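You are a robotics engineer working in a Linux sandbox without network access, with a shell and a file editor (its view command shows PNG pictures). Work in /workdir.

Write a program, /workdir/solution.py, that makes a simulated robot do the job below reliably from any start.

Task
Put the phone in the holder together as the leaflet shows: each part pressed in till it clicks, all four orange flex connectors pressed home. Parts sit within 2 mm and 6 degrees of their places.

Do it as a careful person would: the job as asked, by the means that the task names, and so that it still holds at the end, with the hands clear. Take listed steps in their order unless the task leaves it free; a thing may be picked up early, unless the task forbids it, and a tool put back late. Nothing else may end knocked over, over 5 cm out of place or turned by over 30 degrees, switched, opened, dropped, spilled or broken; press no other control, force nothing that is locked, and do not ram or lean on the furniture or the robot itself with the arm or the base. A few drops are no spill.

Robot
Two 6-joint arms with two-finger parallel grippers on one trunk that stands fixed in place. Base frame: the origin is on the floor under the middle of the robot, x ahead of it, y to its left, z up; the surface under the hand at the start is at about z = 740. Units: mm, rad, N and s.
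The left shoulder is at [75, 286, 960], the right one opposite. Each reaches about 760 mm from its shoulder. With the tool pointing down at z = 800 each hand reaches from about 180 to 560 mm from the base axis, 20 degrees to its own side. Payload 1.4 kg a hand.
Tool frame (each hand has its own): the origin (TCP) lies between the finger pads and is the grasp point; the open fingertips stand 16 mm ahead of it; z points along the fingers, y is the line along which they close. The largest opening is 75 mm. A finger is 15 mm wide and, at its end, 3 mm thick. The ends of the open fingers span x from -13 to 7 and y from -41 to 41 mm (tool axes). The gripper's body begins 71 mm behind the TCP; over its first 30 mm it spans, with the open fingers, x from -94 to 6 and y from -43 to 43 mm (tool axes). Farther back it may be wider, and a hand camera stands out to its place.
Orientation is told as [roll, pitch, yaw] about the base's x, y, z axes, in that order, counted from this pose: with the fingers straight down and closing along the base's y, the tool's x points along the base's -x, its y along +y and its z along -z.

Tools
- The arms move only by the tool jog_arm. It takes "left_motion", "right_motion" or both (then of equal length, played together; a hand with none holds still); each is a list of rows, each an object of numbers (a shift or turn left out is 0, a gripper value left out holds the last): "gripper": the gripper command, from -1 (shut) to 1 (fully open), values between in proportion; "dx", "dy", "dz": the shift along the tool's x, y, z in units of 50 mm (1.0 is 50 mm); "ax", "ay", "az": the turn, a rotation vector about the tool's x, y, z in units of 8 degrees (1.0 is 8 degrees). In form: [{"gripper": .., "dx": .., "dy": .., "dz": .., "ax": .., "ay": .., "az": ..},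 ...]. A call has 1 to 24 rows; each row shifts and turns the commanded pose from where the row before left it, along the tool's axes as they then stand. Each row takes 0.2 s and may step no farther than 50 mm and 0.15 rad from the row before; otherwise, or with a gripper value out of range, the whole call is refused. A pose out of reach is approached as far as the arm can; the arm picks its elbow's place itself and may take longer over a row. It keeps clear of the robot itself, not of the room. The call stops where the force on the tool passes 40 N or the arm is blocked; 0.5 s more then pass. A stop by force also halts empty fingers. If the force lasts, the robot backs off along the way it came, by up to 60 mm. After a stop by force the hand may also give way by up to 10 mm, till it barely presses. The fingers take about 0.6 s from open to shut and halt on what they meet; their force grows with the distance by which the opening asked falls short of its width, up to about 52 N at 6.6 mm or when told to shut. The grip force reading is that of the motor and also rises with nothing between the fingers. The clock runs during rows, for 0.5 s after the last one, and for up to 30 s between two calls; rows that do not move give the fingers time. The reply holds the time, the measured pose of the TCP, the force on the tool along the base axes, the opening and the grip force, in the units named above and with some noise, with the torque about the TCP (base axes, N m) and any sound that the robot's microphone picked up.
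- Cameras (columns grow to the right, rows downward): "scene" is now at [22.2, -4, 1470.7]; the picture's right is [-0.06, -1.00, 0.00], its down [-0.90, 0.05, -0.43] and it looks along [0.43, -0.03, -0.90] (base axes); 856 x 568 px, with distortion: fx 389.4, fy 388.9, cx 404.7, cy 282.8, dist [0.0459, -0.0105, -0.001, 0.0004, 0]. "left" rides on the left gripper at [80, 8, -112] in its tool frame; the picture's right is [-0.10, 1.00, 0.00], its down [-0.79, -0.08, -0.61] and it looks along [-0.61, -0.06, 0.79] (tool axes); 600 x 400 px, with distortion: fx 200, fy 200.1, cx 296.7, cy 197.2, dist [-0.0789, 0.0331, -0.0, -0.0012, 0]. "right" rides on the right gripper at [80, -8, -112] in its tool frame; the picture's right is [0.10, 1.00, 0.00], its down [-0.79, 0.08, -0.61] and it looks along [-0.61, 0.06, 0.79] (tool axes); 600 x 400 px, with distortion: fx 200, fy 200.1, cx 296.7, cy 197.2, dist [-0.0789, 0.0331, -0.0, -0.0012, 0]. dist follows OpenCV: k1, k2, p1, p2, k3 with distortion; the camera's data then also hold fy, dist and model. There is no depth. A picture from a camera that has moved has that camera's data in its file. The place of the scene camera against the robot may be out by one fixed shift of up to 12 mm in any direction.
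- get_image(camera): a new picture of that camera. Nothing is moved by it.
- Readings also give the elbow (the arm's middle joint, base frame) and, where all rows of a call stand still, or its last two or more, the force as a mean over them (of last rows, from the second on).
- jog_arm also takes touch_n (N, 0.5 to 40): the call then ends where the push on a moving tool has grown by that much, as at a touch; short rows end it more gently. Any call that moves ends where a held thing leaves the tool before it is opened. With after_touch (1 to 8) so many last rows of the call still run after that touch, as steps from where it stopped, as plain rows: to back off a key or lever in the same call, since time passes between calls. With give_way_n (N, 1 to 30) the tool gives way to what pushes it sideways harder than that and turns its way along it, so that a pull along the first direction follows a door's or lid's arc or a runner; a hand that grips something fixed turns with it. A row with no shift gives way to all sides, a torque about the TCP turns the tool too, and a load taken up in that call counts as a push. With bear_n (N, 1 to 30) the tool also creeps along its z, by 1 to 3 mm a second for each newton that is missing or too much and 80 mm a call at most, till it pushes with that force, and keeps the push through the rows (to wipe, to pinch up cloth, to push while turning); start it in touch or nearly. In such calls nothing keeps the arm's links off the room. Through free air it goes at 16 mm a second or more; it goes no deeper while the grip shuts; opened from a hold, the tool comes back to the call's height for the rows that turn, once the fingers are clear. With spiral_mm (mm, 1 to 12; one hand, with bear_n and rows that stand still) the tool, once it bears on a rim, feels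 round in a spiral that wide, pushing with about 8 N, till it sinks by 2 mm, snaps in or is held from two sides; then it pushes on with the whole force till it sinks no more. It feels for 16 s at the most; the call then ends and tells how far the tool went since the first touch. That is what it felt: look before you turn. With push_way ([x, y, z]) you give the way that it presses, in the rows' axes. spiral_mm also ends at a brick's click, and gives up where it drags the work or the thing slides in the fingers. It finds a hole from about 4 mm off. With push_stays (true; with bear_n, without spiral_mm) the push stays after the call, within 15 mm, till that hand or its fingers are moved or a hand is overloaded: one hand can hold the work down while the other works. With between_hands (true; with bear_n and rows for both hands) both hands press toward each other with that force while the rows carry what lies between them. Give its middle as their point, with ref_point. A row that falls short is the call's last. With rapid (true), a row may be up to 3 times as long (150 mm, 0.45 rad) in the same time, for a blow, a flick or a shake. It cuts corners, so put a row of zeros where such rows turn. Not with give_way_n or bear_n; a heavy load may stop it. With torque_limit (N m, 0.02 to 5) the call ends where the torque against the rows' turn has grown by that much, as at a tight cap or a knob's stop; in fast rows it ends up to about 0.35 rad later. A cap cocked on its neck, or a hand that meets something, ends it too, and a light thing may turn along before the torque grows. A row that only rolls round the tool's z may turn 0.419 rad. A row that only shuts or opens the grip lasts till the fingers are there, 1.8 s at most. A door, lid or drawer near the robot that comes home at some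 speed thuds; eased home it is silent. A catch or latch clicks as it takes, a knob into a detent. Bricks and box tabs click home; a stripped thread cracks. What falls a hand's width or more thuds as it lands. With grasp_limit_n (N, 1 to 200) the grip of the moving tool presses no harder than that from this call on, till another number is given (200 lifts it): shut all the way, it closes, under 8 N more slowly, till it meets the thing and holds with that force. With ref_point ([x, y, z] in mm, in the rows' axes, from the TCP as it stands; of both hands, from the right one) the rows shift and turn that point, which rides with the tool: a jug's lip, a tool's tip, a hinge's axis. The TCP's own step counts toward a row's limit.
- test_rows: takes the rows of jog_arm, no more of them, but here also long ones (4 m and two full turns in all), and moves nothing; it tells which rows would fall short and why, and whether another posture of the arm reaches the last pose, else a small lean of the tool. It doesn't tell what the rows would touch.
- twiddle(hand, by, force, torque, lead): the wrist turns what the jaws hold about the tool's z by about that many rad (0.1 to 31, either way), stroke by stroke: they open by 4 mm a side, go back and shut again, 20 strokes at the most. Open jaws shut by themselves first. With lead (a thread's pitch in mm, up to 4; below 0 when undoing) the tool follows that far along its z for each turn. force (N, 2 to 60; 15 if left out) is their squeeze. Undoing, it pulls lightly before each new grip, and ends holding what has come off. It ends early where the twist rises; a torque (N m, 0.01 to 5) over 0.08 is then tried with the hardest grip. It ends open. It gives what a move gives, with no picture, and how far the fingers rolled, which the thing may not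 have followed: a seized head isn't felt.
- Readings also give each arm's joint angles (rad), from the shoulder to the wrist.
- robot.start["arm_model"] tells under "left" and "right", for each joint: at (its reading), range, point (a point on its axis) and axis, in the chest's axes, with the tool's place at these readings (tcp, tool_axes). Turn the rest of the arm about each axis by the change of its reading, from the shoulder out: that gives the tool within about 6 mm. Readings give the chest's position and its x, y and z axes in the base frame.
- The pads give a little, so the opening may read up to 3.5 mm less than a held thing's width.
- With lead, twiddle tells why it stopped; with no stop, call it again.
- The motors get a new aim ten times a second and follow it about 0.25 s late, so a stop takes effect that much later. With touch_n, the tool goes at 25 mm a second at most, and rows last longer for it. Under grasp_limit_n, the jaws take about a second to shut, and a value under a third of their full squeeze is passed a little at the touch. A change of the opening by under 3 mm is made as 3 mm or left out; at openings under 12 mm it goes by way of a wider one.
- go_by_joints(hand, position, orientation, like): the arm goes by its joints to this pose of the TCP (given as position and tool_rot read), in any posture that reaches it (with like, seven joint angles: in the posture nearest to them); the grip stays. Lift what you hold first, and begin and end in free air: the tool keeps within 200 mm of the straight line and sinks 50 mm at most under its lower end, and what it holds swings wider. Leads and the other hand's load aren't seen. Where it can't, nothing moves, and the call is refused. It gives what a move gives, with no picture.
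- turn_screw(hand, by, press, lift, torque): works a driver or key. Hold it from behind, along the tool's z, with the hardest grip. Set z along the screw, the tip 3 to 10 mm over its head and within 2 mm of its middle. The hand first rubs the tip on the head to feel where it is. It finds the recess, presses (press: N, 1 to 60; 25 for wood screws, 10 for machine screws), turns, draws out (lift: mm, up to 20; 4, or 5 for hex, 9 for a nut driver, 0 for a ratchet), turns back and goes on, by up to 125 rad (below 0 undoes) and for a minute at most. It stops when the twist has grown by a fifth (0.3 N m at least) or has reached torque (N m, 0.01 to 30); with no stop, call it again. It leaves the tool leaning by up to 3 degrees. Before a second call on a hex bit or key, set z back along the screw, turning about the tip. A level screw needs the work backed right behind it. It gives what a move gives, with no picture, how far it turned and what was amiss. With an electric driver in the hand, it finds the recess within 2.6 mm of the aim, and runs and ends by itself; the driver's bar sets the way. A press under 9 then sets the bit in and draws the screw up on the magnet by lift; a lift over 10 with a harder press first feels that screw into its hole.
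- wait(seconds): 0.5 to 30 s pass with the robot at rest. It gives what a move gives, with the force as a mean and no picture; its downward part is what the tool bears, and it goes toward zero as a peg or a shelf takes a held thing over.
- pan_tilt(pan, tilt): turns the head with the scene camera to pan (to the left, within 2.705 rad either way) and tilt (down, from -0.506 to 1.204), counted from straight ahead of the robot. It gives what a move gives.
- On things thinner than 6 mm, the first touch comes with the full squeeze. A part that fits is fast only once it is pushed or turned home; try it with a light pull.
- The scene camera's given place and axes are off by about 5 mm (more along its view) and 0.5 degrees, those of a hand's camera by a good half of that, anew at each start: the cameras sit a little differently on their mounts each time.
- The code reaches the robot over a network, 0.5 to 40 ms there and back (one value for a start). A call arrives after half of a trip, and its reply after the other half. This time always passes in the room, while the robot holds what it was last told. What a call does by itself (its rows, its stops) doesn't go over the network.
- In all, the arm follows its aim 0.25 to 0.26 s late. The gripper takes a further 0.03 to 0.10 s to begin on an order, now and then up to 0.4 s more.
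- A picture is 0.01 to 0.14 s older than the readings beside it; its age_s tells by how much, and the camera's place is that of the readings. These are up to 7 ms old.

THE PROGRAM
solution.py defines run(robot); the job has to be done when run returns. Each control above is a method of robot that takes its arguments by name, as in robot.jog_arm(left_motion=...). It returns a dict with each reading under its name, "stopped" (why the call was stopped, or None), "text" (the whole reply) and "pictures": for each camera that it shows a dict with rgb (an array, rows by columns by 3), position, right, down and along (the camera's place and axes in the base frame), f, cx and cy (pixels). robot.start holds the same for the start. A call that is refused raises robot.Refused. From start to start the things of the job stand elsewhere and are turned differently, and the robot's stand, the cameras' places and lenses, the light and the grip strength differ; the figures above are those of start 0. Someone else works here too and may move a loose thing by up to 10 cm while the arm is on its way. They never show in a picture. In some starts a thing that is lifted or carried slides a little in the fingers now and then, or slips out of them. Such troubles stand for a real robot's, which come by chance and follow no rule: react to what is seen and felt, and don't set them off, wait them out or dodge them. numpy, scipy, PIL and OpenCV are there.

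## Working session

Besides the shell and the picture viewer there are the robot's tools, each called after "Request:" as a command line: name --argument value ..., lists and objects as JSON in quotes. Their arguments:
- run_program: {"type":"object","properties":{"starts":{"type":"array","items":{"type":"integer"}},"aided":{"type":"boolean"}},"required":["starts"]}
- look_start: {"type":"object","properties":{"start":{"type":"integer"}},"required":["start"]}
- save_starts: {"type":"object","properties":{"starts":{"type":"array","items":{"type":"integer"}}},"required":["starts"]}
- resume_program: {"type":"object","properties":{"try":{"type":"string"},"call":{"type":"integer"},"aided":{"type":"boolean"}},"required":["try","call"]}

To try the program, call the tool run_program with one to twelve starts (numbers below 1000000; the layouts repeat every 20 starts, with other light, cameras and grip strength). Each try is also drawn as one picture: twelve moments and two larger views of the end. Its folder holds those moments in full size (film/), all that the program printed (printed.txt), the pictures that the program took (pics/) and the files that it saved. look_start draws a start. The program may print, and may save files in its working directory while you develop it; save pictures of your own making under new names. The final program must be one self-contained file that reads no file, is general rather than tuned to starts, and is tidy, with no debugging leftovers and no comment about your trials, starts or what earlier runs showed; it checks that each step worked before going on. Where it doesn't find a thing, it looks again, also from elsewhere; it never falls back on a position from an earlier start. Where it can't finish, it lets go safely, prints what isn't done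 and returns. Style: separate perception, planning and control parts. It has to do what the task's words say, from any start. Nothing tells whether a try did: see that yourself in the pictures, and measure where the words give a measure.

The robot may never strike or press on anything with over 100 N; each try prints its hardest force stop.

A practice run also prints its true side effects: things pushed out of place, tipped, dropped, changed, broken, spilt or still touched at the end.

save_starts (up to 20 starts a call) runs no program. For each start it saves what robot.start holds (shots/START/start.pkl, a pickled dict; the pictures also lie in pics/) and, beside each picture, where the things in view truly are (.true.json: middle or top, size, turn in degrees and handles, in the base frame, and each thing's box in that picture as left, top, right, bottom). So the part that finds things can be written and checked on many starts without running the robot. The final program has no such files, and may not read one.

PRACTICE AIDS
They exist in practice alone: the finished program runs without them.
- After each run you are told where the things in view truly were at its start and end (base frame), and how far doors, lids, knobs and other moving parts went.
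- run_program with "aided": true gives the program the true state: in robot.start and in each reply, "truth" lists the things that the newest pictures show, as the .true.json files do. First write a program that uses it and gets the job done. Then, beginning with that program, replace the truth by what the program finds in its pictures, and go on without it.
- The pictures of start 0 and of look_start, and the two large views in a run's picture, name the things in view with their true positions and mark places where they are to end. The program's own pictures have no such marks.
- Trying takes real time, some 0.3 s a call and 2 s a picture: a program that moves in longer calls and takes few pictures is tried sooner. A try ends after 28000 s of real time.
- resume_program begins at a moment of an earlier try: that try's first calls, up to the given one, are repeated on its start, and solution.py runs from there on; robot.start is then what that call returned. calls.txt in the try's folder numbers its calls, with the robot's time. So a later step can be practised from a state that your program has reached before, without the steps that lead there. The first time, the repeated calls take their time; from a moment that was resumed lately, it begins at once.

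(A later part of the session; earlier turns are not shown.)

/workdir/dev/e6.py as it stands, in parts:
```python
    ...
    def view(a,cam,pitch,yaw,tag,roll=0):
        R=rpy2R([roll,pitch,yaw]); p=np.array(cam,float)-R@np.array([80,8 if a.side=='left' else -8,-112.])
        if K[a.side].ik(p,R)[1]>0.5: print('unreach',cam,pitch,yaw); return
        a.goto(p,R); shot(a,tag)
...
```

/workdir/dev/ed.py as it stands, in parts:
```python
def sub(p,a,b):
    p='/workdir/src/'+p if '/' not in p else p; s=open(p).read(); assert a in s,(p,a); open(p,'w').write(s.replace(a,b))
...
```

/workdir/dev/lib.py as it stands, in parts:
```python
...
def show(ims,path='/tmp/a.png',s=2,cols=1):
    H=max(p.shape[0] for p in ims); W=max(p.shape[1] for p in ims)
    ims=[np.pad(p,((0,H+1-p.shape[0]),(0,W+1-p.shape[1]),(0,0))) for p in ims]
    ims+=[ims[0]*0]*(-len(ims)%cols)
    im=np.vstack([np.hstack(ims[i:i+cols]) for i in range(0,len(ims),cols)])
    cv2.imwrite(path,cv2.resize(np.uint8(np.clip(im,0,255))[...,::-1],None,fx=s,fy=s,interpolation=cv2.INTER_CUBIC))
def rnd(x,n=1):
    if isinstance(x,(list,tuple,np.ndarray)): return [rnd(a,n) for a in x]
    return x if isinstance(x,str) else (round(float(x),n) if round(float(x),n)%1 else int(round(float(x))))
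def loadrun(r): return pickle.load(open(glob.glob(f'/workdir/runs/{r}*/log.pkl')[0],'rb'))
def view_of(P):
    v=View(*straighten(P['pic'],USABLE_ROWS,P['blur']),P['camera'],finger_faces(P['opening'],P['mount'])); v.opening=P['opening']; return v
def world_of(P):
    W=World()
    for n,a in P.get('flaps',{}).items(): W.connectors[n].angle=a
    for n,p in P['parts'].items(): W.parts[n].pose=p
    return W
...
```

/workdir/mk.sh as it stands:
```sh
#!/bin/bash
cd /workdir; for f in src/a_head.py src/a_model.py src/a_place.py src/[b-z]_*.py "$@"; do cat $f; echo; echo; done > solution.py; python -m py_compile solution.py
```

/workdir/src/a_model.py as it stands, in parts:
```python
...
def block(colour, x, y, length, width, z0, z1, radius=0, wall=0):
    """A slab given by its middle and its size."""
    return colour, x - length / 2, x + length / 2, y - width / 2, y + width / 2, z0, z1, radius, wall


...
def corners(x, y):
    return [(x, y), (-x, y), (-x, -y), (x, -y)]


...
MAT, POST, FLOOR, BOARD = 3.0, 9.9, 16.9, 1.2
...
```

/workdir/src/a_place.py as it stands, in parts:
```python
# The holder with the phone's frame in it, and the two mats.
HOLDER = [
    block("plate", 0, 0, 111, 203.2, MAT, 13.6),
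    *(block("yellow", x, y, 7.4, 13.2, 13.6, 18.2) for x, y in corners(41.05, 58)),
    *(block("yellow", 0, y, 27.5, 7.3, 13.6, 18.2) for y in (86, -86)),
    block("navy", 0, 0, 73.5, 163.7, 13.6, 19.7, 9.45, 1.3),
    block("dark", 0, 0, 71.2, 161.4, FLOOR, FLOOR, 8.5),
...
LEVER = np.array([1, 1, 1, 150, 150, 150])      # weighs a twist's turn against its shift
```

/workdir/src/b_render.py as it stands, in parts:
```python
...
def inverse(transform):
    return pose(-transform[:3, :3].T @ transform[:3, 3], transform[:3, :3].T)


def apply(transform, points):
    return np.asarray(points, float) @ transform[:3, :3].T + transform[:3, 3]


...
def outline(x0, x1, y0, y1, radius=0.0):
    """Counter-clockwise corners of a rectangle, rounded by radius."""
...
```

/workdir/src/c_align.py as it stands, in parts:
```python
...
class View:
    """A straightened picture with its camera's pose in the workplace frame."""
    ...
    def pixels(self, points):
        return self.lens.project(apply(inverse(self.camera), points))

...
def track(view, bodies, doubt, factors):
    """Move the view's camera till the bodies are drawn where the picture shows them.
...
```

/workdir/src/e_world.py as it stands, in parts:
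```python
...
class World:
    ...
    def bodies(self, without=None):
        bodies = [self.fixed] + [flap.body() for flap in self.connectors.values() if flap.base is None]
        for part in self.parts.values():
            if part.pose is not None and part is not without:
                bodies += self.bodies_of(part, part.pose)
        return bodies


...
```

```bash
cd /workdir && cat src/f_find.py
```

```text
# ---------------------------------------------------------------------------
# Perception: finding the workplace and the parts
# ---------------------------------------------------------------------------

SHADE = 0.3             # how much it counts where a picture is only darker than its drawing
CONVINCING = 0.45       # the share of a difference that a part must explain to leave no doubt
FOUND = 0.35            # the same for a part to be found at a new place
PRESENT = 0.25          # the same for a part where it is expected
LEANING = 0.06          # a part tilted by more than this does not lie level
LARGE = 40              # parts whose length and width add up to more are not mistaken for others
RIDE_UP = 0.7           # shutting fingers lift a part a little
UNDERLAY = Body(Mesh([block("mat", 0, 0, 200, 200, -1, -1)]), pose())

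Sighting = namedtuple("Sighting", "gain part view point yaws")
Claim = namedtuple("Claim", "gain share part pose")


def from_above(bodies, marked, half, scale, yaw=0.0):
    """Top view of bodies turned by yaw: x along its rows and y along its columns, scale mm a pixel."""
    lens = Lens(5000 / scale, half[::-1], (2 * half[1] + 1, 2 * half[0] + 1), 0)
    camera = flat_pose(0, 0, 5000, -yaw) @ pose(axes=np.array([[0, 1, 0], [1, 0, 0], [0, 0, -1.0]]))
    return draw(lens, camera, (0, 0, *lens.size), bodies, marked)


def flattened(view, layers, region, scale, height):
    """Layers of a view as they lie on a level plane, and the points of that plane."""
    x0, x1, y0, y1 = region
    points = np.dstack(np.meshgrid(np.arange(x0, x1, scale), np.arange(y0, y1, scale), [height], indexing="ij"))
    pixels = np.float32(view.pixels(points).clip(-9, 9999))
    sigma = 0.4 * scale * view.lens.f / (view.camera[2, 3] - height)
    return [cv2.remap(smooth(layer, sigma), pixels, None, cv2.INTER_LINEAR) for layer in layers], points


def find_workplace(world, picture):
    """The workplace frame in the robot's base frame, from a scene picture; None if it is not seen."""
    view, scale = View(*straighten(picture), camera_of(picture)), 4.0
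    (image,), points = flattened(view, [view.image], (-50, 1000, -800, 800), scale, TABLE + MAT)

    def match(yaw):
        template = tones(from_above([world.fixed], [], (40, 86), scale, yaw)[..., :3])
        _, score, _, (column, row) = cv2.minMaxLoc(cv2.matchTemplate(tones(image), template, cv2.TM_CCOEFF_NORMED))
        return score, yaw, points[row + 40, column + 86]

    rough = max(map(match, np.radians(np.arange(-40, 41, 4))), key=lambda found: found[0])[1]
    score, yaw, point = max(map(match, rough + np.radians(np.arange(-2, 2.1, 0.5))), key=lambda found: found[0])
    return flat_pose(*point[:2], TABLE, yaw) if score > 0.4 else None


def even_out(view, bodies):
    """Give the view a copy of its picture without shade and colour cast, and its usable pixels."""
    usable = view.clear_of_fingers(2) * view.over(*WORKPLACE)
    drawing = smooth(draw(view.lens, view.camera, view.whole, bodies, overlay=view.fingers)[..., :3], view.lens.blur)
    ratio = np.log((np.maximum(smooth(view.image, 0.8), 0) + 4) / (drawing + 4))
    hue = ratio - ratio.mean(2, keepdims=True)
    hue -= np.median(hue[usable > 0], 0) if usable.any() else 0
    plain = cv2.erode(usable * np.exp(-(hue ** 2).sum(2) / 0.03), np.ones((3, 3), np.uint8))[..., None]
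    sums = sum(share * smooth(np.dstack([ratio * plain, plain]), span) for span, share in ((7, 1), (25, 0.1)))
    light = np.exp(sums[..., :3] / (sums[..., 3:] + 1e-9))
    view.even, view.usable = tones(view.image / light), usable


def mismatch(seen, drawn, shade=1.0):
    """Squared difference of two pictures; with shade below 1 it counts less where seen is darker."""
    difference = seen - drawn
    darker = np.minimum(difference.mean(2), 0)
    return (difference ** 2).sum(2) - 3 * (1 - shade) * darker ** 2


def top_views(part, scale, blur):
    """A part seen from above in all its turns: for each, the turn, its tones and its cover."""
    radius, period = np.linalg.norm(part.size[:2]) / 2, 2 * math.pi / part.turns
    half, body = math.ceil(radius / scale) + 1, Body(Mesh(SHAPES[part.name], 0.85), pose())
    count = 1 if part.round else math.ceil(period / min(0.4, 2 * scale / radius))
    for yaw in np.linspace(0, period, count, endpoint=False):
        top = smooth(from_above([UNDERLAY], [body], (half, half), scale, yaw), blur)
        yield yaw, tones(top[..., :3]), top[..., 3] / 255


def peaks(scores, radius, most):
    """The highest scores of a map that lie a radius apart, each with its cell."""
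    for _ in range(most):
        _, score, _, (column, row) = cv2.minMaxLoc(scores)
        if score > 1000:
            yield score, (row, column)
        cv2.circle(scores, (column, row), radius, 0, -1)


def strangeness(view, bodies, region, scale):
    """A view laid flat on a region: its tones, how they differ from the bodies', their weight, the points."""
    strange = mismatch(view.even, view.drawn(view.whole, bodies)[0], SHADE)
    (image, change, weight), points = flattened(view, [view.even, strange, view.usable], region, scale, 9.0)
    return image, change, weight * (np.linalg.norm(points - view.camera[:3, 3], axis=2) < 330) * scale ** 2, points


def likenesses(view, bodies, part, region, most):
    """The places of a region where a view shows something most like the part lying level."""
    scale = max(0.9, np.linalg.norm(part.size[:2]) / 26)
    image, change, weight, points = strangeness(view, bodies, region, scale)
    yaws, tops, covers = zip(*top_views(part, scale, 0.4 + 0.9 * view.lens.blur / scale))
    plain, half = tops[0][0, 0], len(tops[0]) // 2
    change = np.minimum(change, 1.3 * mismatch(tops[0], plain).max())
    layers = np.dstack([2 * (image - plain), change - mismatch(image, plain), -np.ones_like(weight)])
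    shape = [fft.next_fast_len(count + 2 * half, True) for count in weight.shape]
    spectra, gains = fft.rfft2(np.moveaxis(layers, 2, 0) * weight, shape), []
    for top, cover in zip(tops, covers):
        kernels = np.moveaxis(np.dstack([top - plain, np.ones_like(cover), mismatch(top, plain)]), 2, 0) * cover
        gain = fft.irfft2((spectra * fft.rfft2(kernels[:, ::-1, ::-1], shape)).sum(0), shape)
        gains.append(gain[half:half + weight.shape[0], half:half + weight.shape[1]])
    turns = np.argmax(gains, 0)
    return [Sighting(gain, part, view, points[cell], [yaws[turns[cell]]])
            for gain, cell in peaks(np.max(gains, 0), half, most)]


def oddities(view, bodies, part, region, most):
    """The places of a region where a view shows anything unknown of about the part's size."""
    _, change, weight, points = strangeness(view, bodies, region, 1.0)
    size, period = np.linalg.norm(part.size[:2]), 2 * math.pi / part.turns
    yaws = [0.0] if part.round else np.arange(0, period - 0.1, math.pi / 6)
    return [Sighting(gain, part, view, points[cell], yaws)
            for gain, cell in peaks(smooth(np.minimum(change, 5000) * weight, size / 4) * 10, round(size), most)]


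def evidence(world, part, at, views):
    """How much a part at this pose explains in the views: the gain, and its share of all there is."""
    others, before, after = world.bodies(part), 0.0, 0.0
    darkest = -20 if part.small else -20 - 40 * tilt_of(at)     # a leaning part may face away from the light
    for view in views:
        window = view.window(apply(at, part.box), 4)
        if window:
            seen, usable = crop(view.even, window), crop(view.usable, window)
            drawn, cover = view.drawn(window, others, world.bodies_of(part, at))
            near = usable * (smooth(cover, 1.5) > 0.05)
            dulling = view.drawn(window, others, world.bodies_of(part, at, dull=True))[0] - drawn
            for change, low, high in ((dulling, -0.6, 1.1), (np.dstack([cover] * 3), darkest, 30)):
                weighed = change * usable[..., None]
                drawn += change * np.clip(((seen - drawn) * weighed).sum() / ((change * weighed).sum() + 3), low, high)
            before += (near * mismatch(seen, view.drawn(window, others)[0], SHADE)).sum()
            after += (near * mismatch(seen, drawn, 1 - (1 - SHADE) * (1 - cover))).sum()
    return before - after, (before - after) / (before + 10000)


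def resting(relief, part, at):
    """The pose in which a part comes to rest when it is let down from this one."""
    level, points = flat_pose(*at[:2, 3], 0, yaw_of(at)), apply(at, part.underside)
    heights = relief.under(points)
    if np.ptp(heights) < 0.1:
        return raised(level, heights.max())
    arms = np.c_[np.ones(len(points)), points[:, :2] - level[:2, 3]]
    height, along, across = optimize.linprog([1, 0, 0], -arms, -heights, bounds=[(0, None), (-1, 1), (-1, 1)]).x
    return nudged(level, np.r_[0, 0, height, unit((across, -along, 0)) * math.atan(math.hypot(along, across))])


def can_rest(relief, part, at):
    """Whether the part would stay at this pose or at one very near it."""
    rests = (resting(relief, part, shifted(at, (x, y, 0))) for x, y in [(0, 0)] + corners(0.7, 0.7))
    return any(abs(rest[2, 3] - at[2, 3]) < 1.2 and rest[:3, 2] @ at[:3, 2] > 0.97 for rest in rests)


def ways_to_lie(relief, part, eye, point, yaw):
    """The poses, level or leaning, in which a part may lie whose top is seen at point from eye."""
    def seen_at(height):
        spot = eye + (point - eye) * (height + part.flank - eye[2]) / (point[2] - eye[2])
        return flat_pose(*spot[:2], height, yaw)

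    ways = {}
    for height in np.arange(0.0, 27.0):
        rest = resting(relief, part, seen_at(height))
        leaning = tilt_of(rest) > LEANING
        miss = abs(rest[2, 3] - height)
        if miss < 2.5:
            key = "leaning" if leaning else round(rest[2, 3] / 2.5)
            ways[key] = min(ways.get(key, (9,)), (miss, height, rest if leaning else seen_at(rest[2, 3])))
    for height in (MAT, POST):
        if (np.abs(relief.under(apply(seen_at(height), part.underside)) - height) < 0.1).mean() > 0.4:
            ways.setdefault(round(height / 2.5), (0, height, seen_at(height)))
    return [way[2] for way in ways.values()]


def refined(world, part, relief, at, views):
    """A part's pose fitted to the views in its own plane; if it leans, that follows its supports."""
    at = fit_part(world, part, at, views, FLAT, (2, 2, 0.2))
    if tilt_of(at) > LEANING and part.size[:2].min() > 12:
        return fit_part(world, part, at, views, np.eye(6), (2, 2, 1.5, 0.12, 0.12, 0.2))
    for _ in range(2 * (tilt_of(at) > LEANING)):
        rest = resting(relief, part, at)
        if tilt_of(rest) > LEANING:
            at = fit_part(world, part, rest, views, FLAT, (2, 2, 0.2), (0.0,))
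    return at


def settle(world, part, relief, views, eye, point, yaws):
    """The pose that explains the views best for a part seen at point, with its evidence."""
    best = Claim(0.0, 0.0, part, None)
    for way in (way for yaw in yaws for way in ways_to_lie(relief, part, eye, point, yaw)):
        at = refined(world, part, relief, way, views)
        gain, share = evidence(world, part, at, views)
        gain *= 1 if can_rest(relief, part, at) else 0.85
        if gain > best.gain:
            best = Claim(gain, share, part, at)
    return best


def claims(world, sightings, views):
    """The poses that the views bear out, among those that the sightings suggest."""
    relief, tried = Relief(world.bodies()) if sightings else None, []
    for sighting in sorted(sightings, key=lambda sighting: -sighting.gain):
        gain, part, view, point, yaws = sighting
        near = [s for s in tried if np.linalg.norm(s.point - point) < max(7, s.part.size[:2].min() / 2)]
        if sum(s.part is part for s in near) < 2 and all(gain > 0.25 * s.gain for s in near):
            tried.append(sighting)
            claim = settle(world, part, relief, views, view.camera[:3, 3], point, yaws)
            if claim.share > FOUND and not part.ruled_out(claim.pose):
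                yield claim


def clash(one, other):
    """Whether two claims cannot both be true."""
    return one.part is other.part or any(
        (np.abs(apply(inverse(a.pose) @ b.pose, (0, 0, 0)))[:2] < a.part.size[:2] / 2 + 2).all()
        for a, b in ((one, other), (other, one)))


def best_together(options):
    """The claims that can all be true and together explain the most."""
    if not options:
        return []
    pairs = np.eye(len(options))
    rules = [pairs[i] + pairs[k] for i, k in itertools.combinations(range(len(options)), 2)
             if clash(options[i], options[k])]
    chosen = optimize.milp([-claim.gain for claim in options], integrality=1, bounds=(0, 1),
                           constraints=(np.array([*pairs, *rules]), 0, 1)).x
    return [claim for claim, share in zip(options, chosen) if share > 0.5]


def find_parts(world, parts, views, region, thorough=True):
    """Look for these parts in the views: the large ones, the small ones, then whatever is left over."""
    for limit, spot in ((LARGE, likenesses), (0, likenesses), (0, oddities))[:2 + thorough]:
        missing = [part for part in parts if part.pose is None and part.size[:2].sum() > limit]
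        most, bodies = min(len(missing) + 1, 6 if spot is likenesses else 3), world.bodies()
        sightings = [s for part in missing for view in views for s in spot(view, bodies, part, region, most)]
        for claim in best_together(list(claims(world, sightings, views))):
            claim.part.pose, claim.part.views = claim.pose, list(views)


def survey(world, part, views, region):
    """Look for a part in a region; on a mat, for all that belong there, whatever was known of them."""
    wanted = [other for other in world.parts.values() if not other.done
              and (other is part or region == mat_region(math.copysign(1, other.post[1, 3])))]
    known = {other: other.pose for other in wanted
             if other.pose is not None and evidence(world, other, other.pose, views)[1] >= 0}
    for other in wanted:
        other.surveyed = True
        if other not in known or other.size[:2].sum() <= LARGE:
            other.pose = None
    find_parts(world, wanted, views, region)
    for other, at in known.items():
        rivals = [Claim(0, 0, rival, rival.pose) for rival in wanted if rival.pose is not None]
        if not any(clash(Claim(0, 0, other, at), rival) for rival in rivals):
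            other.pose = at


def confirm(world, part, view):
    """Find a part anew in a close view, near where it is thought to be; else its place is unknown.

    A part that a search has found a second time at the same place is taken to be there.
    """
    top, relief = apply(part.pose, (0, 0, part.flank)), Relief(world.bodies(part))
    views = part.views[-3:] + [view]
    eye, yaws = view.camera[:3, 3], [yaw_of(part.pose)]
    at = None if part.over_seat else settle(world, part, relief, views, eye, top, yaws).pose
    at = fit_part(world, part, part.pose if at is None else at, [view], FLAT, (1.0, 1.0, 0.03), (0.0,))
    if evidence(world, part, at, [view])[1] >= PRESENT:
        part.pose, part.views = at, views
    elif not any(np.linalg.norm(top[:2] - spot) < 4 for spot in part.doubted):
        part.doubted.append(top[:2])
        part.lose(at[:2, 3] if part.over_seat else None)


def best_fit(world, part, guesses, view):
    """The pose that explains a view best, among those fitted from each of the guesses on."""
    fits = [fit_part(world, part, guess, [view]) for guess in guesses]
    return max(fits, key=lambda at: evidence(world, part, at, [view])[0])


def in_hand(world, part, tool, hold, view):
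    """A held part's pose in the tool frame, as a view shows it between the fingers."""
    across = hold[1, :3] * (1, 1, 0)
    basis = np.array([np.r_[np.cross(across, UP), 0, 0, 0], np.r_[UP, 0, 0, 0], np.r_[0, 0, 0, across]])
    at = fit_part(world, part, raised(tool @ hold, RIDE_UP), [view], basis, (0.45, 0.5, 0.06))
    return pose((inverse(tool) @ at)[:3, 3], hold[:3, :3])


def keep_track(world, view, target):
    """Forget the loose parts that a view shows to be gone, and look in it for those not known."""
    loose = [part for part in world.parts.values() if not part.done]
    for part in loose:
        if part is not target and part.pose is not None and in_plain_sight(view, part):
            if evidence(world, part, part.pose, [view])[1] < 0:
                part.lose()
    side = math.copysign(1, view.camera[1, 3])
    find_parts(world, [part for part in loose if part.pose is None and part.surveyed], [view], mat_region(side), False)


def in_plain_sight(view, part):
    columns, rows = np.int32(view.pixels(apply(part.pose, part.box))).T
    inside = ((columns >= 0) & (columns < view.lens.size[0]) & (rows >= 0) & (rows < view.lens.size[1])).all()
    near = np.linalg.norm(part.pose[:3, 3] - view.camera[:3, 3]) < 240
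    return inside and near and view.usable[rows, columns].all()


def mat_region(side):
    return (-185, 100, 108, 375) if side > 0 else (-185, 100, -375, -108)


def flap_angle(world, flap, view):
    """How far a connector stands open in a view."""
    sweep = [(x, y, z) for x in (-flap.width / 2, flap.width / 2) for y in (-7, FLAP_LENGTH) for z in (0, FLAP_LENGTH)]
    window = view.window(apply(flap.hinge, sweep), 4)

    def misfit(angle):
        flap.angle = angle
        drawn = view.drawn(window, world.bodies())[0]
        return (compare(view.seen(window), drawn, crop(view.valid, window), 6)[0] ** 2).sum()
    return min(np.arange(0, 2.3, 0.15), key=misfit)
```

```bash
cd /workdir/dev && grep -h " flap " ../runs/035_start358/notes.txt ../runs/035_start346/notes.txt | cut -c1-120; cat > v.py <<'E'
from lib import *
ims=[]
for r in ('035_start358','035_start346'):
    LOG,PICS=loadrun(r)
    P=[p for p in PICS if p['tag'][0]=='flap']
    for p in (P[0],P[5],P[-1]):
        ims.append(p['pic']['rgb'][50:200,190:410])
show(ims,s=2,cols=3)
E
python v.py
```

```text
790 c419 p64 flap display  0.0 T?
813 c436 p66 flap fingerpr 0.0 T?
837 c453 p68 flap port con 0.0 T?
906 c494 p73 flap battery  0.0 T?
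705 c377 p60 flap display  0.2 T?
726 c393 p62 flap fingerpr 0.0 T?
752 c412 p64 flap port con 0.0 T?
814 c451 p69 flap battery  0.0 T?
```

View /tmp/a.png

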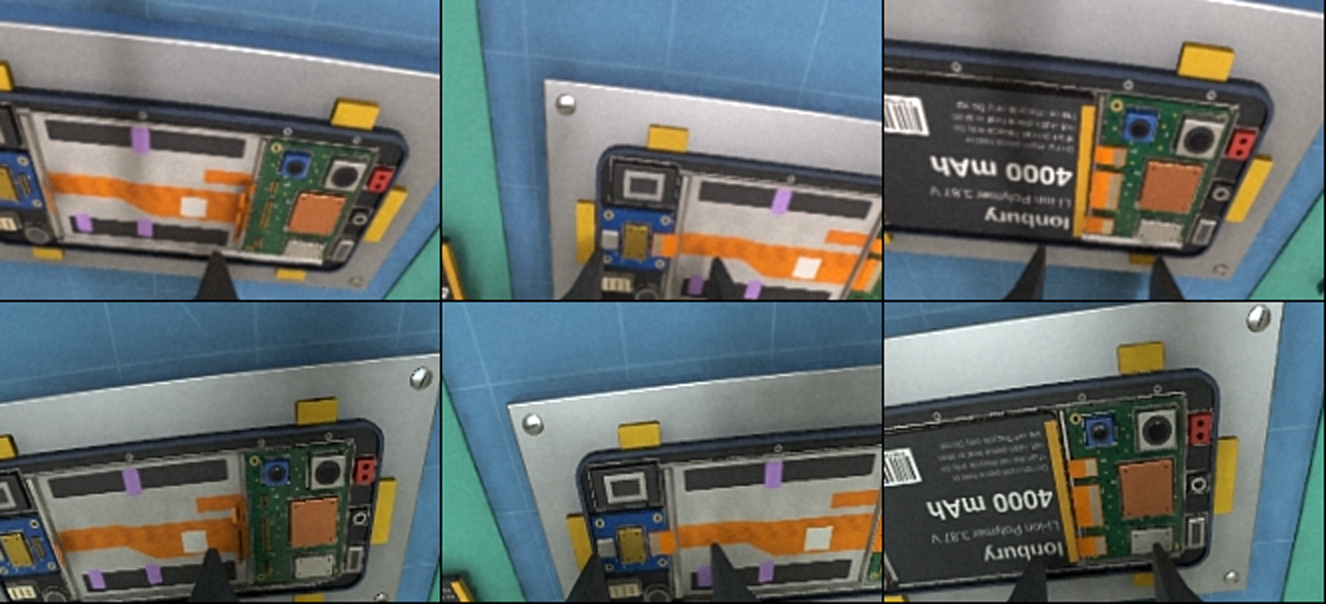

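```bash
cd /workdir && for d in runs/03[0-5]_start*; do n=$(grep -c "held thing left\|slipped out" $d/notes.txt); s=$(grep -c ">> stopped.*held thing" $d/notes.txt); echo -n "$(basename $d | sed 's/_start/:/') $s $(grep -o '^done [0-9]* [0-9]*' $d/printed.txt | cut -c6-) | "; done; echo; grep -h -A3 ">> stopped.*held thing" runs/03[0-5]_start*/notes.txt | grep search | cut -c1-130
```

```text
030:205 0 0 0 | 030:206 0 0 0 | 031:121 0 3 0 | 031:205 0 3 0 | 032:212 0 16 4 | 032:213 0 16 4 | 032:214 0 16 4 | 032:215 0 16 4 | 032:216 0 16 4 | 032:217 0 16 4 | 032:218 0 16 4 | 032:239 2 16 4 | 033:300 0 16 4 | 033:301 2 16 4 | 033:302 1 16 4 | 033:303 1 16 4 | 033:304 0 16 4 | 033:305 0 16 4 | 033:306 0 16 4 | 033:307 0 16 4 | 033:308 0 16 4 | 033:309 9 16 4 | 033:310 1 16 4 | 033:311 0 16 4 | 034:321 0 16 4 | 034:324 0 16 4 | 034:329 0 16 4 | 034:331 0 16 4 | 034:332 0 16 4 | 034:333 0 16 4 | 034:334 2 16 4 | 034:335 0 16 4 | 034:336 0 16 4 | 034:337 0 16 4 | 034:338 0 5 0 | 034:341 2 16 4 | 035:344 1 16 4 | 035:346 0 16 4 | 035:349 0 16 4 | 035:350 0 16 4 | 035:351 1 16 4 | 035:353 0 16 4 | 035:356 0 16 4 | 035:358 0 16 4 | 035:359 0 16 4 | 035:361 0 16 4 | 035:378 0 16 4 | 035:381 0 16 4 | 
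500 c279 p48 search main camera ['main '] [-20.6 60.9 18.7] T[-0.4 -0.1 1.2] y3 t0/6
607 c322 p59 search port board ['port '] [0.8 -65.9 17.1] T[0.2 0.9 1.1] y0 t0/0
244 c128 p30 search logic board ['logic'] [7.7 83.2 19.2] T[0.3 -0.5 0.6] y-0 t11/11
993 c525 p94 search pouch battery ['pouch'] [-78.7 26.3 10.4] T[0.2 -0.3 0.2] y1 t13/13
747 c451 p77 search speaker cover ['speak'] [46.1 -282.5 9.9] T[-0.1 -0.5 -0.4] y0 t2/0
400 c224 p44 search port board ['port '] [-62.6 -191.1 5] T[-0.4 0.1 0.2] y0 t0/0
450 c248 p48 search port board ['port '] [-110.5 -163.1 9.9] T[0.5 0.1 0.3] y-0 t0/0
481 c262 p52 search port board ['port '] [-109.7 -161.9 9.9] T[-0.3 -0.1 0.3] y0 t0/0
510 c275 p56 search port board ['port '] [-110.2 -161 9.9] T[0.2 0 0.3] y1 t0/0
538 c288 p60 search port board ['port '] [-110.1 -160.6 9.9] T[0.1 -0.4 0.3] y0 t0/0
570 c303 p64 search port board ['port '] [-110.7 -160.2 9.9] T[-0.3 0.2 0.3] y1 t0/0
601 c318 p68 search port board ['port '] [-109.2 -161 9.9] T[0.2 0 0.3] y0 t0/0
631 c332 p72 search port board ['port '] [-109 -160.2 9.9] T[0 0.2 0.3] y-0 t0/0
691 c362 p80 search port board ['port '] [-107.6 -158.7 9.9] T[-0.4 -0.3 0.3] y1 t0/0
721 c375 p84 search port board ['port '] [-108.1 -157.9 9.9] T[0.1 -0.1 0.3] y0 t0/0
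510 c272 p51 search brass shield ['brass'] [0.4 -65.9 19.3] T[0.6 -0.1 0.7] y0 t0/0
366 c203 p37 search main camera ['main '] [-88 301.5 3] T[0 0.5 -0.2] y0 t0/0
786 c433 p70 search pouch battery ['pouch'] [-3 -4.2 19.2] T[-0.1 -0.7 0.3] y-0 t3/3
1034 c532 p79 search pouch battery ['pouch'] [-126.2 48.5 0] T[0.2 -0.5 -0.5] y0 t0/0
1067 c551 p83 search pouch battery ['pouch'] [-122.6 48 0] T[-0.4 0 -0.5] y-0 t0/0
364 c194 p34 search copper shield ['coppe'] [-72.5 160.2 9.4] T[0 -0.2 -1.3] y0 t30/30
1020 c529 p83 search pouch battery ['pouch'] [17.8 -104.7 13.7] T[0.2 -0.6 -0.1] y-0 t17/16
```

```bash
cd /workdir && cat src/b_render.py src/c_align.py
```

```text
# ---------------------------------------------------------------------------
# Geometry
# ---------------------------------------------------------------------------

def rotation(vector):
    """Rotation matrix of a rotation vector."""
    return cv2.Rodrigues(np.asarray(vector, float))[0]


def rotation_vector(matrix):
    return Rotation.from_matrix(matrix).as_rotvec()


def pose(position=(0, 0, 0), axes=np.eye(3)):
    """4 x 4 transform from a position and a matrix whose columns are the axes."""
    result = np.eye(4)
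    result[:3, :3], result[:3, 3] = axes, position
    return result


def flat_pose(x, y, z, yaw=0.0):
    return pose((x, y, z), rotation((0, 0, yaw)))


def inverse(transform):
    return pose(-transform[:3, :3].T @ transform[:3, 3], transform[:3, :3].T)


def apply(transform, points):
    return np.asarray(points, float) @ transform[:3, :3].T + transform[:3, 3]


def nudged(transform, twist):
    """The pose shifted by twist[:3] and turned by twist[3:] about its origin (outer axes)."""
    return pose(transform[:3, 3] + twist[:3], rotation(twist[3:]) @ transform[:3, :3])


def twist_between(start, end):
    """The twist that nudges the pose start into the pose end."""
    return np.r_[end[:3, 3] - start[:3, 3], rotation_vector(end[:3, :3] @ start[:3, :3].T)]


def yaw_of(transform):
    return math.atan2(transform[1, 0] - transform[0, 1], transform[0, 0] + transform[1, 1])


def tilt_of(transform):
    return math.acos(min(1.0, transform[2, 2]))


def wrapped(angle, period=2 * math.pi):
    return (angle + period / 2) % period - period / 2


def unit(vector):
    return np.asarray(vector, float) / (np.linalg.norm(vector) + 1e-12)


def outline(x0, x1, y0, y1, radius=0.0):
    """Counter-clockwise corners of a rectangle, rounded by radius."""
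    if not radius:
        return np.array([(x1, y1), (x0, y1), (x0, y0), (x1, y0)], float)
    radius = min(max(radius, 0.01), (x1 - x0) / 2, (y1 - y0) / 2)
    angles = (np.arange(4) + 0.5) * math.pi / 8
    centres = outline(x0 + radius, x1 - radius, y0 + radius, y1 - radius)
    return np.concatenate([
        centre + radius * np.c_[np.cos(angles + k * math.pi / 2), np.sin(angles + k * math.pi / 2)]
        for k, centre in enumerate(centres)])


# ---------------------------------------------------------------------------
# Perception: drawing the models as a camera would see them
# ---------------------------------------------------------------------------

PIXEL_TRUST = 0.3       # neighbouring pixels do not tell independent things
TONE_MIX = np.float32(120 * (np.eye(3) - 0.5 / 3))


class Mesh:
    """Coloured quadrilaterals, built from slabs.

    A slab is (colour, x0, x1, y0, y1, z0, z1[, corner radius[, wall]]), or
    (colour, corners, z0, z1) for any convex outline.  A wall makes it a fence.
    """

    def __init__(self, slabs, shine=1.0):
        quads, colours = [], []
        for colour, *size in slabs:
            top = np.array(PALETTE[colour], float) * (shine if colour in SHINY else 1)
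            for quad, is_side in self._faces(size):
                quads.append(quad)
                colours.append(top * SIDE_SHADE.get(colour, 0.36) if is_side else top)
        self.quads = np.array(quads, float)
        self.colours = np.array(colours)
        diagonals = self.quads[:, 2:] - self.quads[:, :2]
        self.normals = np.cross(diagonals[:, 0], diagonals[:, 1])
        self.levels = self.quads[:, :, 2].mean(1)

    @staticmethod
    def _faces(size):
        hole = None
        if len(size) == 3:
            rim, z0, z1 = np.array(size[0], float), size[1], size[2]
        else:
            x0, x1, y0, y1, z0, z1, radius, wall = (*size, 0, 0)[:8]
            rim = outline(x0, x1, y0, y1, radius)
            if wall:
                hole = outline(x0 + wall, x1 - wall, y0 + wall, y1 - wall,
                               max(radius - wall, 0.01) if radius else 0)
        count = len(rim)
        heights = np.linspace(z0, z1, math.ceil((z1 - z0) / 1.5) + 1) if z1 > z0 else []
        for loop in [rim] if hole is None else [rim, hole[::-1]]:
            for a, b in zip(loop, np.roll(loop, -1, 0)):
                for low, high in zip(heights, heights[1:]):
                    yield [(*a, low), (*b, low), (*b, high), (*a, high)], True
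        if hole is None:
            for k in range(1, count - 1, 2):
                fan = (0, k, k + 1, min(k + 2, count - 1))
                yield [(*rim[i], z1) for i in fan], False
                if z1 > z0:
                    yield [(*rim[i], z0) for i in fan[::-1]], False
        else:
            for k in range(count):
                yield [(*p, z1) for p in (rim[k - 1], rim[k], hole[k], hole[k - 1])], False


Body = namedtuple("Body", "mesh pose")


def clip_near(quad, near=15.0):
    """The piece of a polygon (camera axes) that lies in front of the camera."""
    kept = []
    for a, b in zip(quad, np.roll(quad, -1, 0)):
        if a[2] >= near:
            kept.append(a)
        if (a[2] >= near) != (b[2] >= near):
            kept.append(a + (b - a) * (near - a[2]) / (b[2] - a[2]))
    return np.array(kept)


def draw(lens, camera, window, bodies, marked=(), overlay=(), fine=4):
    """Picture of the bodies in a window (left, top, right, bottom) of an ideal camera.

    Faces are painted from the lowest up, then the overlay (colour, points in camera
    axes).  The fourth channel tells how much of each pixel the marked bodies cover.
    """
    left, top, right, bottom = window
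    canvas = np.empty(((bottom - top) * fine, (right - left) * fine, 4), np.uint8)
    cv2.rectangle(canvas, (0, 0), canvas.shape[1::-1], (*PALETTE["sheet"], 0), -1)
    quads, colours, levels = [np.zeros((0, 4, 3))], [np.zeros((0, 4))], [np.zeros(0)]
    for body, mark in [(b, 0) for b in bodies] + [(b, 255) for b in marked]:
        mesh = body.mesh
        to_body = inverse(body.pose) @ camera
        facing = np.einsum("ij,ij->i", mesh.normals, to_body[:3, 3] - mesh.quads[:, 0]) > 0
        quads.append((mesh.quads[facing] - to_body[:3, 3]) @ to_body[:3, :3])
        colours.append(np.c_[mesh.colours[facing], np.full(facing.sum(), mark)])
        leaning = 20.0 * (body.pose[2, 2] < 0.995)
        levels.append(mesh.levels[facing] * np.sign(to_body[2, 3]) + body.pose[2, 3] + leaning)
    quads, colours, levels = map(np.concatenate, (quads, colours, levels))

    def to_canvas(points):
        pixels = (lens.project(points) - (left - 0.5, top - 0.5)) * fine - 0.5
        return np.rint(pixels * 16).astype(np.int32)

    ahead = quads[:, :, 2] >= 15.0
    whole = ahead.all(1)
    corners = to_canvas(np.where(whole[:, None, None], quads, 1.0))
    inside = ((corners.max(1) >= 0) & (corners.min(1) <= np.array(canvas.shape[1::-1]) * 16)).all(1)
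    shown = np.flatnonzero(np.where(whole, inside, ahead.any(1)))
    colours = colours.tolist()
    for k in shown[np.argsort(levels[shown].round(3), kind="stable")]:
        polygon = corners[k] if whole[k] else to_canvas(clip_near(quads[k]))
        cv2.fillConvexPoly(canvas, polygon, colours[k], cv2.LINE_8, 4)
    for colour, points in overlay:
        cv2.fillConvexPoly(canvas, cv2.convexHull(to_canvas(points)), (*PALETTE[colour], 0), cv2.LINE_8, 4)
    small = cv2.resize(canvas, (right - left, bottom - top), interpolation=cv2.INTER_AREA)
    return small.astype(np.float32)


class Lens:
    """An ideal pinhole camera; blur is the width of its edges in pixels."""

    def __init__(self, f, centre, size, blur):
        self.f, self.centre, self.size, self.blur = f, np.array(centre, float), size, blur

    def reduced(self, factor):
        size = (self.size[0] // factor, self.size[1] // factor)
        return Lens(self.f / factor, (self.centre + 0.5) / factor - 0.5, size, max(self.blur / factor, 0.3))

    def project(self, points):
        return points[..., :2] / np.maximum(points[..., 2:], 1e-3) * self.f + self.centre

    def rays(self, pixels):
        plane = (np.asarray(pixels, float) - self.centre) / self.f
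        return np.concatenate([plane, np.ones_like(plane[..., :1])], -1)

    def window(self, points, margin):
        """Window round points (camera axes), or None where they are out of view."""
        if (points[:, 2] < 20).any():
            return None
        pixels = self.project(points)
        low = np.maximum(np.floor(pixels.min(0) - margin), 0)
        high = np.minimum(np.ceil(pixels.max(0) + margin), self.size)
        return tuple(int(v) for v in (*low, *high)) if (high - low > 7).all() else None


def straighten(picture, rows=None, blur=0.8):
    """The top rows of a picture without distortion: its lens, its pixels and which are valid."""
    height, width = picture["rgb"].shape[:2]
    lens = Lens(float(picture["f"]), (picture["cx"], picture["cy"]), (width, rows or height), blur)
    ideal = np.array([[lens.f, 0, lens.centre[0]], [0, lens.f, lens.centre[1]], [0, 0, 1]])
    real = ideal.copy()
    real[1, 1] = picture.get("fy", lens.f)
    across, down = cv2.initUndistortRectifyMap(
        real, np.array(picture.get("dist", np.zeros(5)), float), None, ideal, lens.size, cv2.CV_32FC1)
    image = cv2.remap(np.float32(picture["rgb"]), across, down, cv2.INTER_CUBIC,
                      borderMode=cv2.BORDER_REPLICATE)
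    return lens, image, np.float32((across > 1) & (across < width - 2) & (down > 1) & (down < height - 2))


def camera_of(picture):
    """The pose that the robot gives for a picture's camera, in its base frame."""
    u, _, v = np.linalg.svd(np.array([picture["right"], picture["down"], picture["along"]], float).T)
    return pose(picture["position"], u @ v)


def finger_faces(opening, mount):
    """The fingers as an overlay for a camera mounted at that pose in the tool frame."""
    faces, to_camera = [], inverse(mount)
    camera_side = math.copysign(1, mount[1, 3])
    for side in (-camera_side, camera_side):
        rings = np.array([[(xn, inner, zn), (xf, inner, zf), (xf, far, zf), (xn, near, zn)]
                          for xn, zn, xf, zf, inner, near, far in FINGER])
        rings[..., 1] = side * (rings[..., 1] + opening / 2)
        rings = apply(to_camera, rings)
        faces += [("finger", rings[k:k + 2].reshape(-1, 3)) for k in range(len(rings) - 1)]
        if side * mount[1, 3] < opening / 2:
            faces += [("pad", rings[k:k + 2, :2].reshape(-1, 3)) for k in range(len(rings) - 1)]
    return faces


def smooth(image, sigma):
    return cv2.GaussianBlur(image, (0, 0), sigma, borderType=cv2.BORDER_REPLICATE)


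def crop(image, window):
    return image[window[1]:window[3], window[0]:window[2]]


def tones(image):
    """Colours on a log scale with brightness played down, so that shadows count for little."""
    return cv2.transform(cv2.log(np.maximum(image, 0) + np.float32(20)), TONE_MIX)


def compare(seen, drawn, usable, span):
    """Match a drawing to a picture, letting brightness and contrast vary over span pixels.

    Returns the residual, the local contrast factor and a robust weight.
    """
    weight = usable[..., None]
    total = smooth(usable, span)[..., None] + 1e-4
    seen = seen - smooth(seen * weight, span) / total
    drawn = drawn - smooth(drawn * weight, span) / total
    channels = np.ones((1, 3), np.float32)
    shared = smooth(cv2.transform(seen * drawn, channels) * usable, span)
    own = smooth(cv2.transform(drawn * drawn, channels) * usable, span)
    contrast = np.clip((shared + 30.0) / (own + 30.0), 0.0, 2.5)
    residual = seen - contrast[..., None] * drawn
    misfit = smooth(cv2.transform(residual * residual, channels) * usable, 0.5 * span)
    return residual, contrast, usable / (misfit + 40.0)
# ---------------------------------------------------------------------------
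# Perception: matching drawings to pictures
# ---------------------------------------------------------------------------

class View:
    """A straightened picture with its camera's pose in the workplace frame."""

    def __init__(self, lens, image, valid, camera, fingers=(), opening=None):
        self.lens, self.image, self.valid, self.camera = lens, image, valid, camera
        self.fingers, self.opening, self.whole = fingers, opening, (0, 0, *lens.size)
        self.even = self.usable = None      # see even_out

    def reduced(self, factor):
        lens = self.lens.reduced(factor)
        rows, columns = lens.size[1] * factor, lens.size[0] * factor
        image, valid = (cv2.resize(layer[:rows, :columns], lens.size, interpolation=cv2.INTER_AREA)
                        for layer in (self.image, self.valid))
        return View(lens, image, np.float32(valid > 0.99), self.camera, self.fingers)

    def pixels(self, points):
        return self.lens.project(apply(inverse(self.camera), points))

    def on_plane(self, pixels, plane):
        """Where the rays through pixels meet the xy plane of the pose plane."""
        rays = self.lens.rays(pixels) @ self.camera[:3, :3].T
        normal, eye = plane[:3, 2], self.camera[:3, 3]
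        slope = rays @ normal
        reach = (plane[:3, 3] - eye) @ normal / np.where(np.abs(slope) < 0.05, -0.05, slope)
        return eye + rays * np.clip(reach, 20.0, 1500.0)[..., None]

    def window(self, points, margin):
        return self.lens.window(apply(inverse(self.camera), points), margin)

    def clear_of_fingers(self, margin):
        """Mask of the valid pixels that lie at least margin pixels off the fingers."""
        clear = np.ones(self.valid.shape, np.uint8)
        for _, points in self.fingers:
            cv2.fillConvexPoly(clear, cv2.convexHull(np.int32(self.lens.project(points) * 16)), 0, cv2.LINE_8, 4)
        return self.valid * cv2.erode(clear, np.ones((2 * margin + 1,) * 2, np.uint8))

    def over(self, x0, x1, y0, y1):
        """Mask of the pixels that look at this rectangle of the table."""
        width, height = self.lens.size
        spots = self.on_plane(np.dstack(np.meshgrid(np.arange(width), np.arange(height))), pose())
        x, y, z = np.moveaxis(spots, -1, 0)
        return np.float32((x > x0) & (x < x1) & (y > y0) & (y < y1) & (np.abs(z) < 1))

    def seen(self, window, soften=0.0):
        return tones(smooth(crop(self.image, window), soften) if soften else crop(self.image, window))

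    def drawn(self, window, bodies, marked=(), soften=0.0):
        """What a window should show, and the marked bodies' share of each of its pixels."""
        drawing = draw(self.lens, self.camera, window, bodies, marked, self.fingers)
        drawing = smooth(drawing, math.hypot(self.lens.blur, soften))
        return tones(drawing[..., :3]), drawing[..., 3] / 255


def camera_pull(view, bodies, usable, soften, span, cell):
    """Normal equations for the twist of the camera that makes the drawing match the picture."""
    drawn = view.drawn(view.whole, bodies, soften=soften)[0]
    residual, contrast, weight = compare(view.seen(view.whole, soften), drawn, usable, span)
    across = cv2.Scharr(drawn, -1, 1, 0, scale=1 / 32)
    down = cv2.Scharr(drawn, -1, 0, 1, scale=1 / 32)
    channels = np.ones((1, 3), np.float32)
    rows, columns = usable.shape[0] // cell, usable.shape[1] // cell

    def pooled(a, b, factor):
        product = (cv2.transform(a * b, channels) * factor)[:rows * cell, :columns * cell]
        return cv2.resize(product, (columns, rows), interpolation=cv2.INTER_AREA).ravel()

    once = weight * contrast * (cell * cell * PIXEL_TRUST)
    twice = once * contrast
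    uu, uv, vv = pooled(across, across, twice), pooled(across, down, twice), pooled(down, down, twice)
    ru, rv = pooled(across, residual, once), pooled(down, residual, once)
    cells = np.flatnonzero(uu + vv > 1e-4)
    pixels = np.c_[cells % columns, cells // columns] * cell + (cell - 1) / 2
    arms = view.on_plane(pixels, pose((0, 0, POST))) - view.camera[:3, 3]
    axes = view.camera[:3, :3]
    local = arms @ axes
    flows = []
    for k in (0, 1):
        shift = (axes[:, k] - np.outer(local[:, k] / local[:, 2], axes[:, 2])) * view.lens.f / local[:, 2:]
        flows.append(np.c_[shift, np.cross(arms, shift)])
    ju, jv = flows
    mixed = (ju.T * uv[cells]) @ jv
    matrix = (ju.T * uu[cells]) @ ju + mixed + mixed.T + (jv.T * vv[cells]) @ jv
    return matrix, ju.T @ ru[cells] + jv.T @ rv[cells]


def track(view, bodies, doubt, factors):
    """Move the view's camera till the bodies are drawn where the picture shows them.

    doubt is the covariance of the camera's pose beforehand, factors the reductions of the
    picture to work through.  Returns the information matrix that the picture gives.
    """
    start, stiffness = view.camera, np.linalg.inv(doubt)
    for factor in factors:
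        small = view.reduced(factor)
        usable = small.clear_of_fingers(2 if factor == 1 else 1) * small.over(*WORKPLACE)
        for _ in range(4 if factor == 1 else 6):
            matrix, force = camera_pull(small, bodies, usable, 0.9 * (factor > 1), 4, max(4 // factor, 1))
            step = np.linalg.solve(matrix + stiffness, force - stiffness @ twist_between(start, small.camera))
            view.camera = small.camera = nudged(small.camera, step)
            if np.linalg.norm(step * LEVER) < 0.12 * factor ** 1.5:
                break
    return matrix


def fit(residuals, start, steps, spread, rounds=5, centre=None):
    """Gauss-Newton fit of a few numbers to pictures.

    residuals(values) lists, for each picture, (seen, drawn, usable, span).  The values are
    expected within spread of centre.  Returns the values and their covariance.
    """
    values, steps = np.array(start, float), np.asarray(steps, float)
    centre = values.copy() if centre is None else centre
    stiffness = np.diag(np.asarray(spread, float) ** -2.0)
    for _ in range(rounds):
        matrix, force = stiffness.copy(), stiffness @ (centre - values)
        shifted = [[residuals(values + sign * step) for sign in (1, -1)] for step in np.diag(steps)]
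        for k, (seen, drawn, usable, span) in enumerate(residuals(values)):
            residual, contrast, weight = compare(seen, drawn, usable, span)
            root = np.sqrt(weight * PIXEL_TRUST)[..., None]
            slopes = np.array([((plus[k][1] - minus[k][1]) * (root * contrast[..., None])).ravel()
                               for plus, minus in shifted]) / (2 * steps[:, None])
            matrix += slopes @ slopes.T
            force += slopes @ (residual * root).ravel()
        change = np.linalg.solve(matrix, force)
        values += change / max(1.0, np.abs(change / steps).max() / 5)
        if np.abs(change / steps).max() < 0.1:
            break
    return values, np.linalg.inv(matrix)
```

```bash
cd /workdir && cp -r src /tmp/src_v24 && cat >> src/f_find.py <<'E'


def frame_pose(world, view):
    """How the phone's frame lies off its place: a view is matched to the phone alone, and to all else."""
    cameras = []
    for inside, margin in ((1, 0.0), (0, 4.0)):
        rim = outline(*(np.repeat(FRAME_HALF + margin, 2) * (-1, 1, -1, 1)), 9.5)
        mask = np.full_like(view.valid, 1 - inside)
        cv2.fillConvexPoly(mask, np.int32(view.pixels(np.c_[rim, np.full(len(rim), FRAME_TOP)])), inside)
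        piece = View(view.lens, view.image, view.valid * mask, view.camera, view.fingers)
        track(piece, world.bodies(), np.diag((15 / LEVER) ** 2), (4, 2, 1))
        cameras.append(piece.camera)
    return cameras[1] @ inverse(cameras[0])
E
python - <<'E'
import sys; sys.path.insert(0,'dev')
from ed import *
sub('src/a_place.py','''HOLDER = [
    block("plate", 0, 0, 111, 203.2, MAT, 13.6),
    *(block("yellow", x, y, 7.4, 13.2, 13.6, 18.2) for x, y in corners(41.05, 58)),
    *(block("yellow", 0, y, 27.5, 7.3, 13.6, 18.2) for y in (86, -86)),
    block("navy", 0, 0, 73.5, 163.7, 13.6, 19.7, 9.45, 1.3),''','''PLATE, FRAME_TOP, FRAME_HALF = 13.6, 19.7, np.array([36.75, 81.85])
HOLDER = [
    block("plate", 0, 0, 111, 203.2, MAT, PLATE),
    *(block("yellow", x, y, 7.4, 13.2, PLATE, 18.2) for x, y in corners(41.05, 58)),
    *(block("yellow", 0, y, 27.5, 7.3, PLATE, 18.2) for y in (86, -86)),
    block("navy", 0, 0, *2 * FRAME_HALF, PLATE, FRAME_TOP, 9.45, 1.3),''')
E
cat dev/ed.py
cd dev; cat > fr1.py <<'E'
from lib import *
for r in sys.argv[1:]:
    LOG,PICS=loadrun(r); out=[]
    for i,P in enumerate(PICS):
        v=view_of(P); W=world_of(P)
        c=v.pixels(np.array([(0,y,18) for y in (-70,0,70)]))
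        if not ((c[:,0]>20)&(c[:,0]<580)&(c[:,1]>20)&(c[:,1]<190)).all() or abs(v.camera[1,3])>90 or P['hold'] is not None or P['tag'][0]=='cal': continue
        t=time.time(); F=frame_pose(W,v); t=time.time()-t
        pts=np.array([(x,y,17) for x,y in corners(36,70)]); d=apply(F,pts)-pts
        out.append((i,np.abs(d[:,:2]).max(),d[:,2].max(),d[:,2].min()))
        if d[:,2].max()>1.5 or np.abs(d[:,:2]).max()>1.5: print(' ',i,P['tag'],rnd(v.camera[:3,3],0),rnd(d),rnd(t))
    o=np.array(out); print(r,len(o),'xy',rnd(np.percentile(o[:,1],[50,90,100])),'z',rnd(np.percentile(o[:,2],[50,90,100])))
E
python fr1.py 035_start358 035_start346 034_start341 035_start361
```

```text
def sub(p,a,b):
    p='/workdir/src/'+p if '/' not in p else p; s=open(p).read(); assert a in s,(p,a); open(p,'w').write(s.replace(a,b))
def cut(p,a,b,new):
    p='/workdir/src/'+p if '/' not in p else p; s=open(p).read(); i=s.index(a); j=s.index(b,i+1) if b else len(s); open(p,'w').write(s[:i]+new+s[j:])
  79 ['put', 'camera cover'] [-92, 66, 141] [[-2.8, 1.1, 10.3], [-2.7, -0.7, 7.1], [1, -0.6, 2.5], [0.9, 1.3, 5.6]] 0.4
  80 ['put', 'camera cover'] [-68, 24, 167] [[3.5, 0.3, 2.2], [3.7, 0, -3.1], [4.1, 0, -0.2], [3.9, 0.3, 5.1]] 0.3
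  81 ['put', 'camera cover'] [-71, 27, 154] [[6.3, -0.7, 1.8], [6.4, 0.5, -2.4], [4, 0.5, 0.7], [3.9, -0.6, 4.9]] 0.3
  82 ['put', 'camera cover'] [-101, 65, 139] [[7.4, -1.5, 2.1], [7.6, 0, -2.9], [4.4, 0.1, -0.3], [4.2, -1.5, 4.6]] 0.3
  83 ['put', 'camera cover'] [-98, 67, 134] [[6.2, -1.9, 1.9], [6.4, -0.6, -3.7], [3.8, -0.6, -0.3], [3.5, -1.8, 5.2]] 0.4
  85 ['hover', 'camera cover'] [-101, 65, 132] [[-0.3, 4.1, 6.4], [-0.3, 4.4, 6], [-0.8, 4.4, 6.8], [-0.8, 4.1, 7.3]] 0.4
  86 ['hover', 'camera cover'] [-100, 66, 130] [[3.2, -0.3, 4.4], [3.4, 0.8, -0.3], [1, 0.9, 1.6], [0.8, -0.3, 6.3]] 0.5
  88 ['put', 'camera cover'] [-105, 63, 135] [[1.3, 0.9, 5.3], [1.4, 1.3, 1.6], [0.5, 1.3, 2.7], [0.4, 0.9, 6.4]] 0.4
  89 ['put', 'camera cover'] [-86, 64, 149] [[5, -0.5, 0.8], [5, 0.4, -2.4], [3.1, 0.4, 1.4], [3, -0.5, 4.6]] 0.5
  92 ['hover', 'camera cover'] [-88, 66, 148] [[3.4, 0.1, 1.6], [3.4, 0.6, -0.4], [2.4, 0.7, 2.2], [2.4, 0.2, 4.2]] 0.5
  94 ['put', 'camera cover'] [-91, 65, 145] [[1, 0.5, 2.7], [1.2, -0.4, -2.7], [2.7, -0.3, 0.2], [2.5, 0.6, 5.5]] 0.3
035_start358 32 xy [0.5, 5, 7.6] z [0.7, 6.2, 10.3]
035_start346 19 xy [0.5, 0.6, 0.6] z [0.6, 0.9, 1.1]
  50 ['put', 'brass shield'] [-124, -59, 116] [[0.2, -0.8, 0.9], [0.2, -0.1, 2], [-1.2, -0.1, 2], [-1.2, -0.8, 0.9]] 0.3
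  52 ['put', 'brass shield'] [-91, -7, 133] [[0.1, -0.4, 0.4], [0.1, 0.2, 1.8], [-1, 0.2, 2], [-1, -0.4, 0.5]] 0.3
  55 ['put', 'vibration motor'] [-109, -65, 96] [[0.2, -0.5, 0.7], [0.2, 0.1, 1.8], [-0.9, 0.1, 1.8], [-0.9, -0.5, 0.6]] 0.3
  57 ['put', 'vibration motor'] [-96, -49, 115] [[0.1, -0.5, 0.5], [0.1, 0, 1.7], [-0.9, 0, 1.8], [-0.9, -0.5, 0.6]] 0.3
034_start341 21 xy [0.6, 1, 1.3] z [0.8, 1.8, 2]
  87 ['put', 'speaker cover'] [-136, -72, 96] [[-0.8, -0.2, 1.2], [-0.8, 0.2, 0.5], [-1.7, 0.3, 0.7], [-1.7, -0.2, 1.4]] 0.3
035_start361 18 xy [0.6, 1.1, 1.7] z [0.5, 1.1, 1.4]
```

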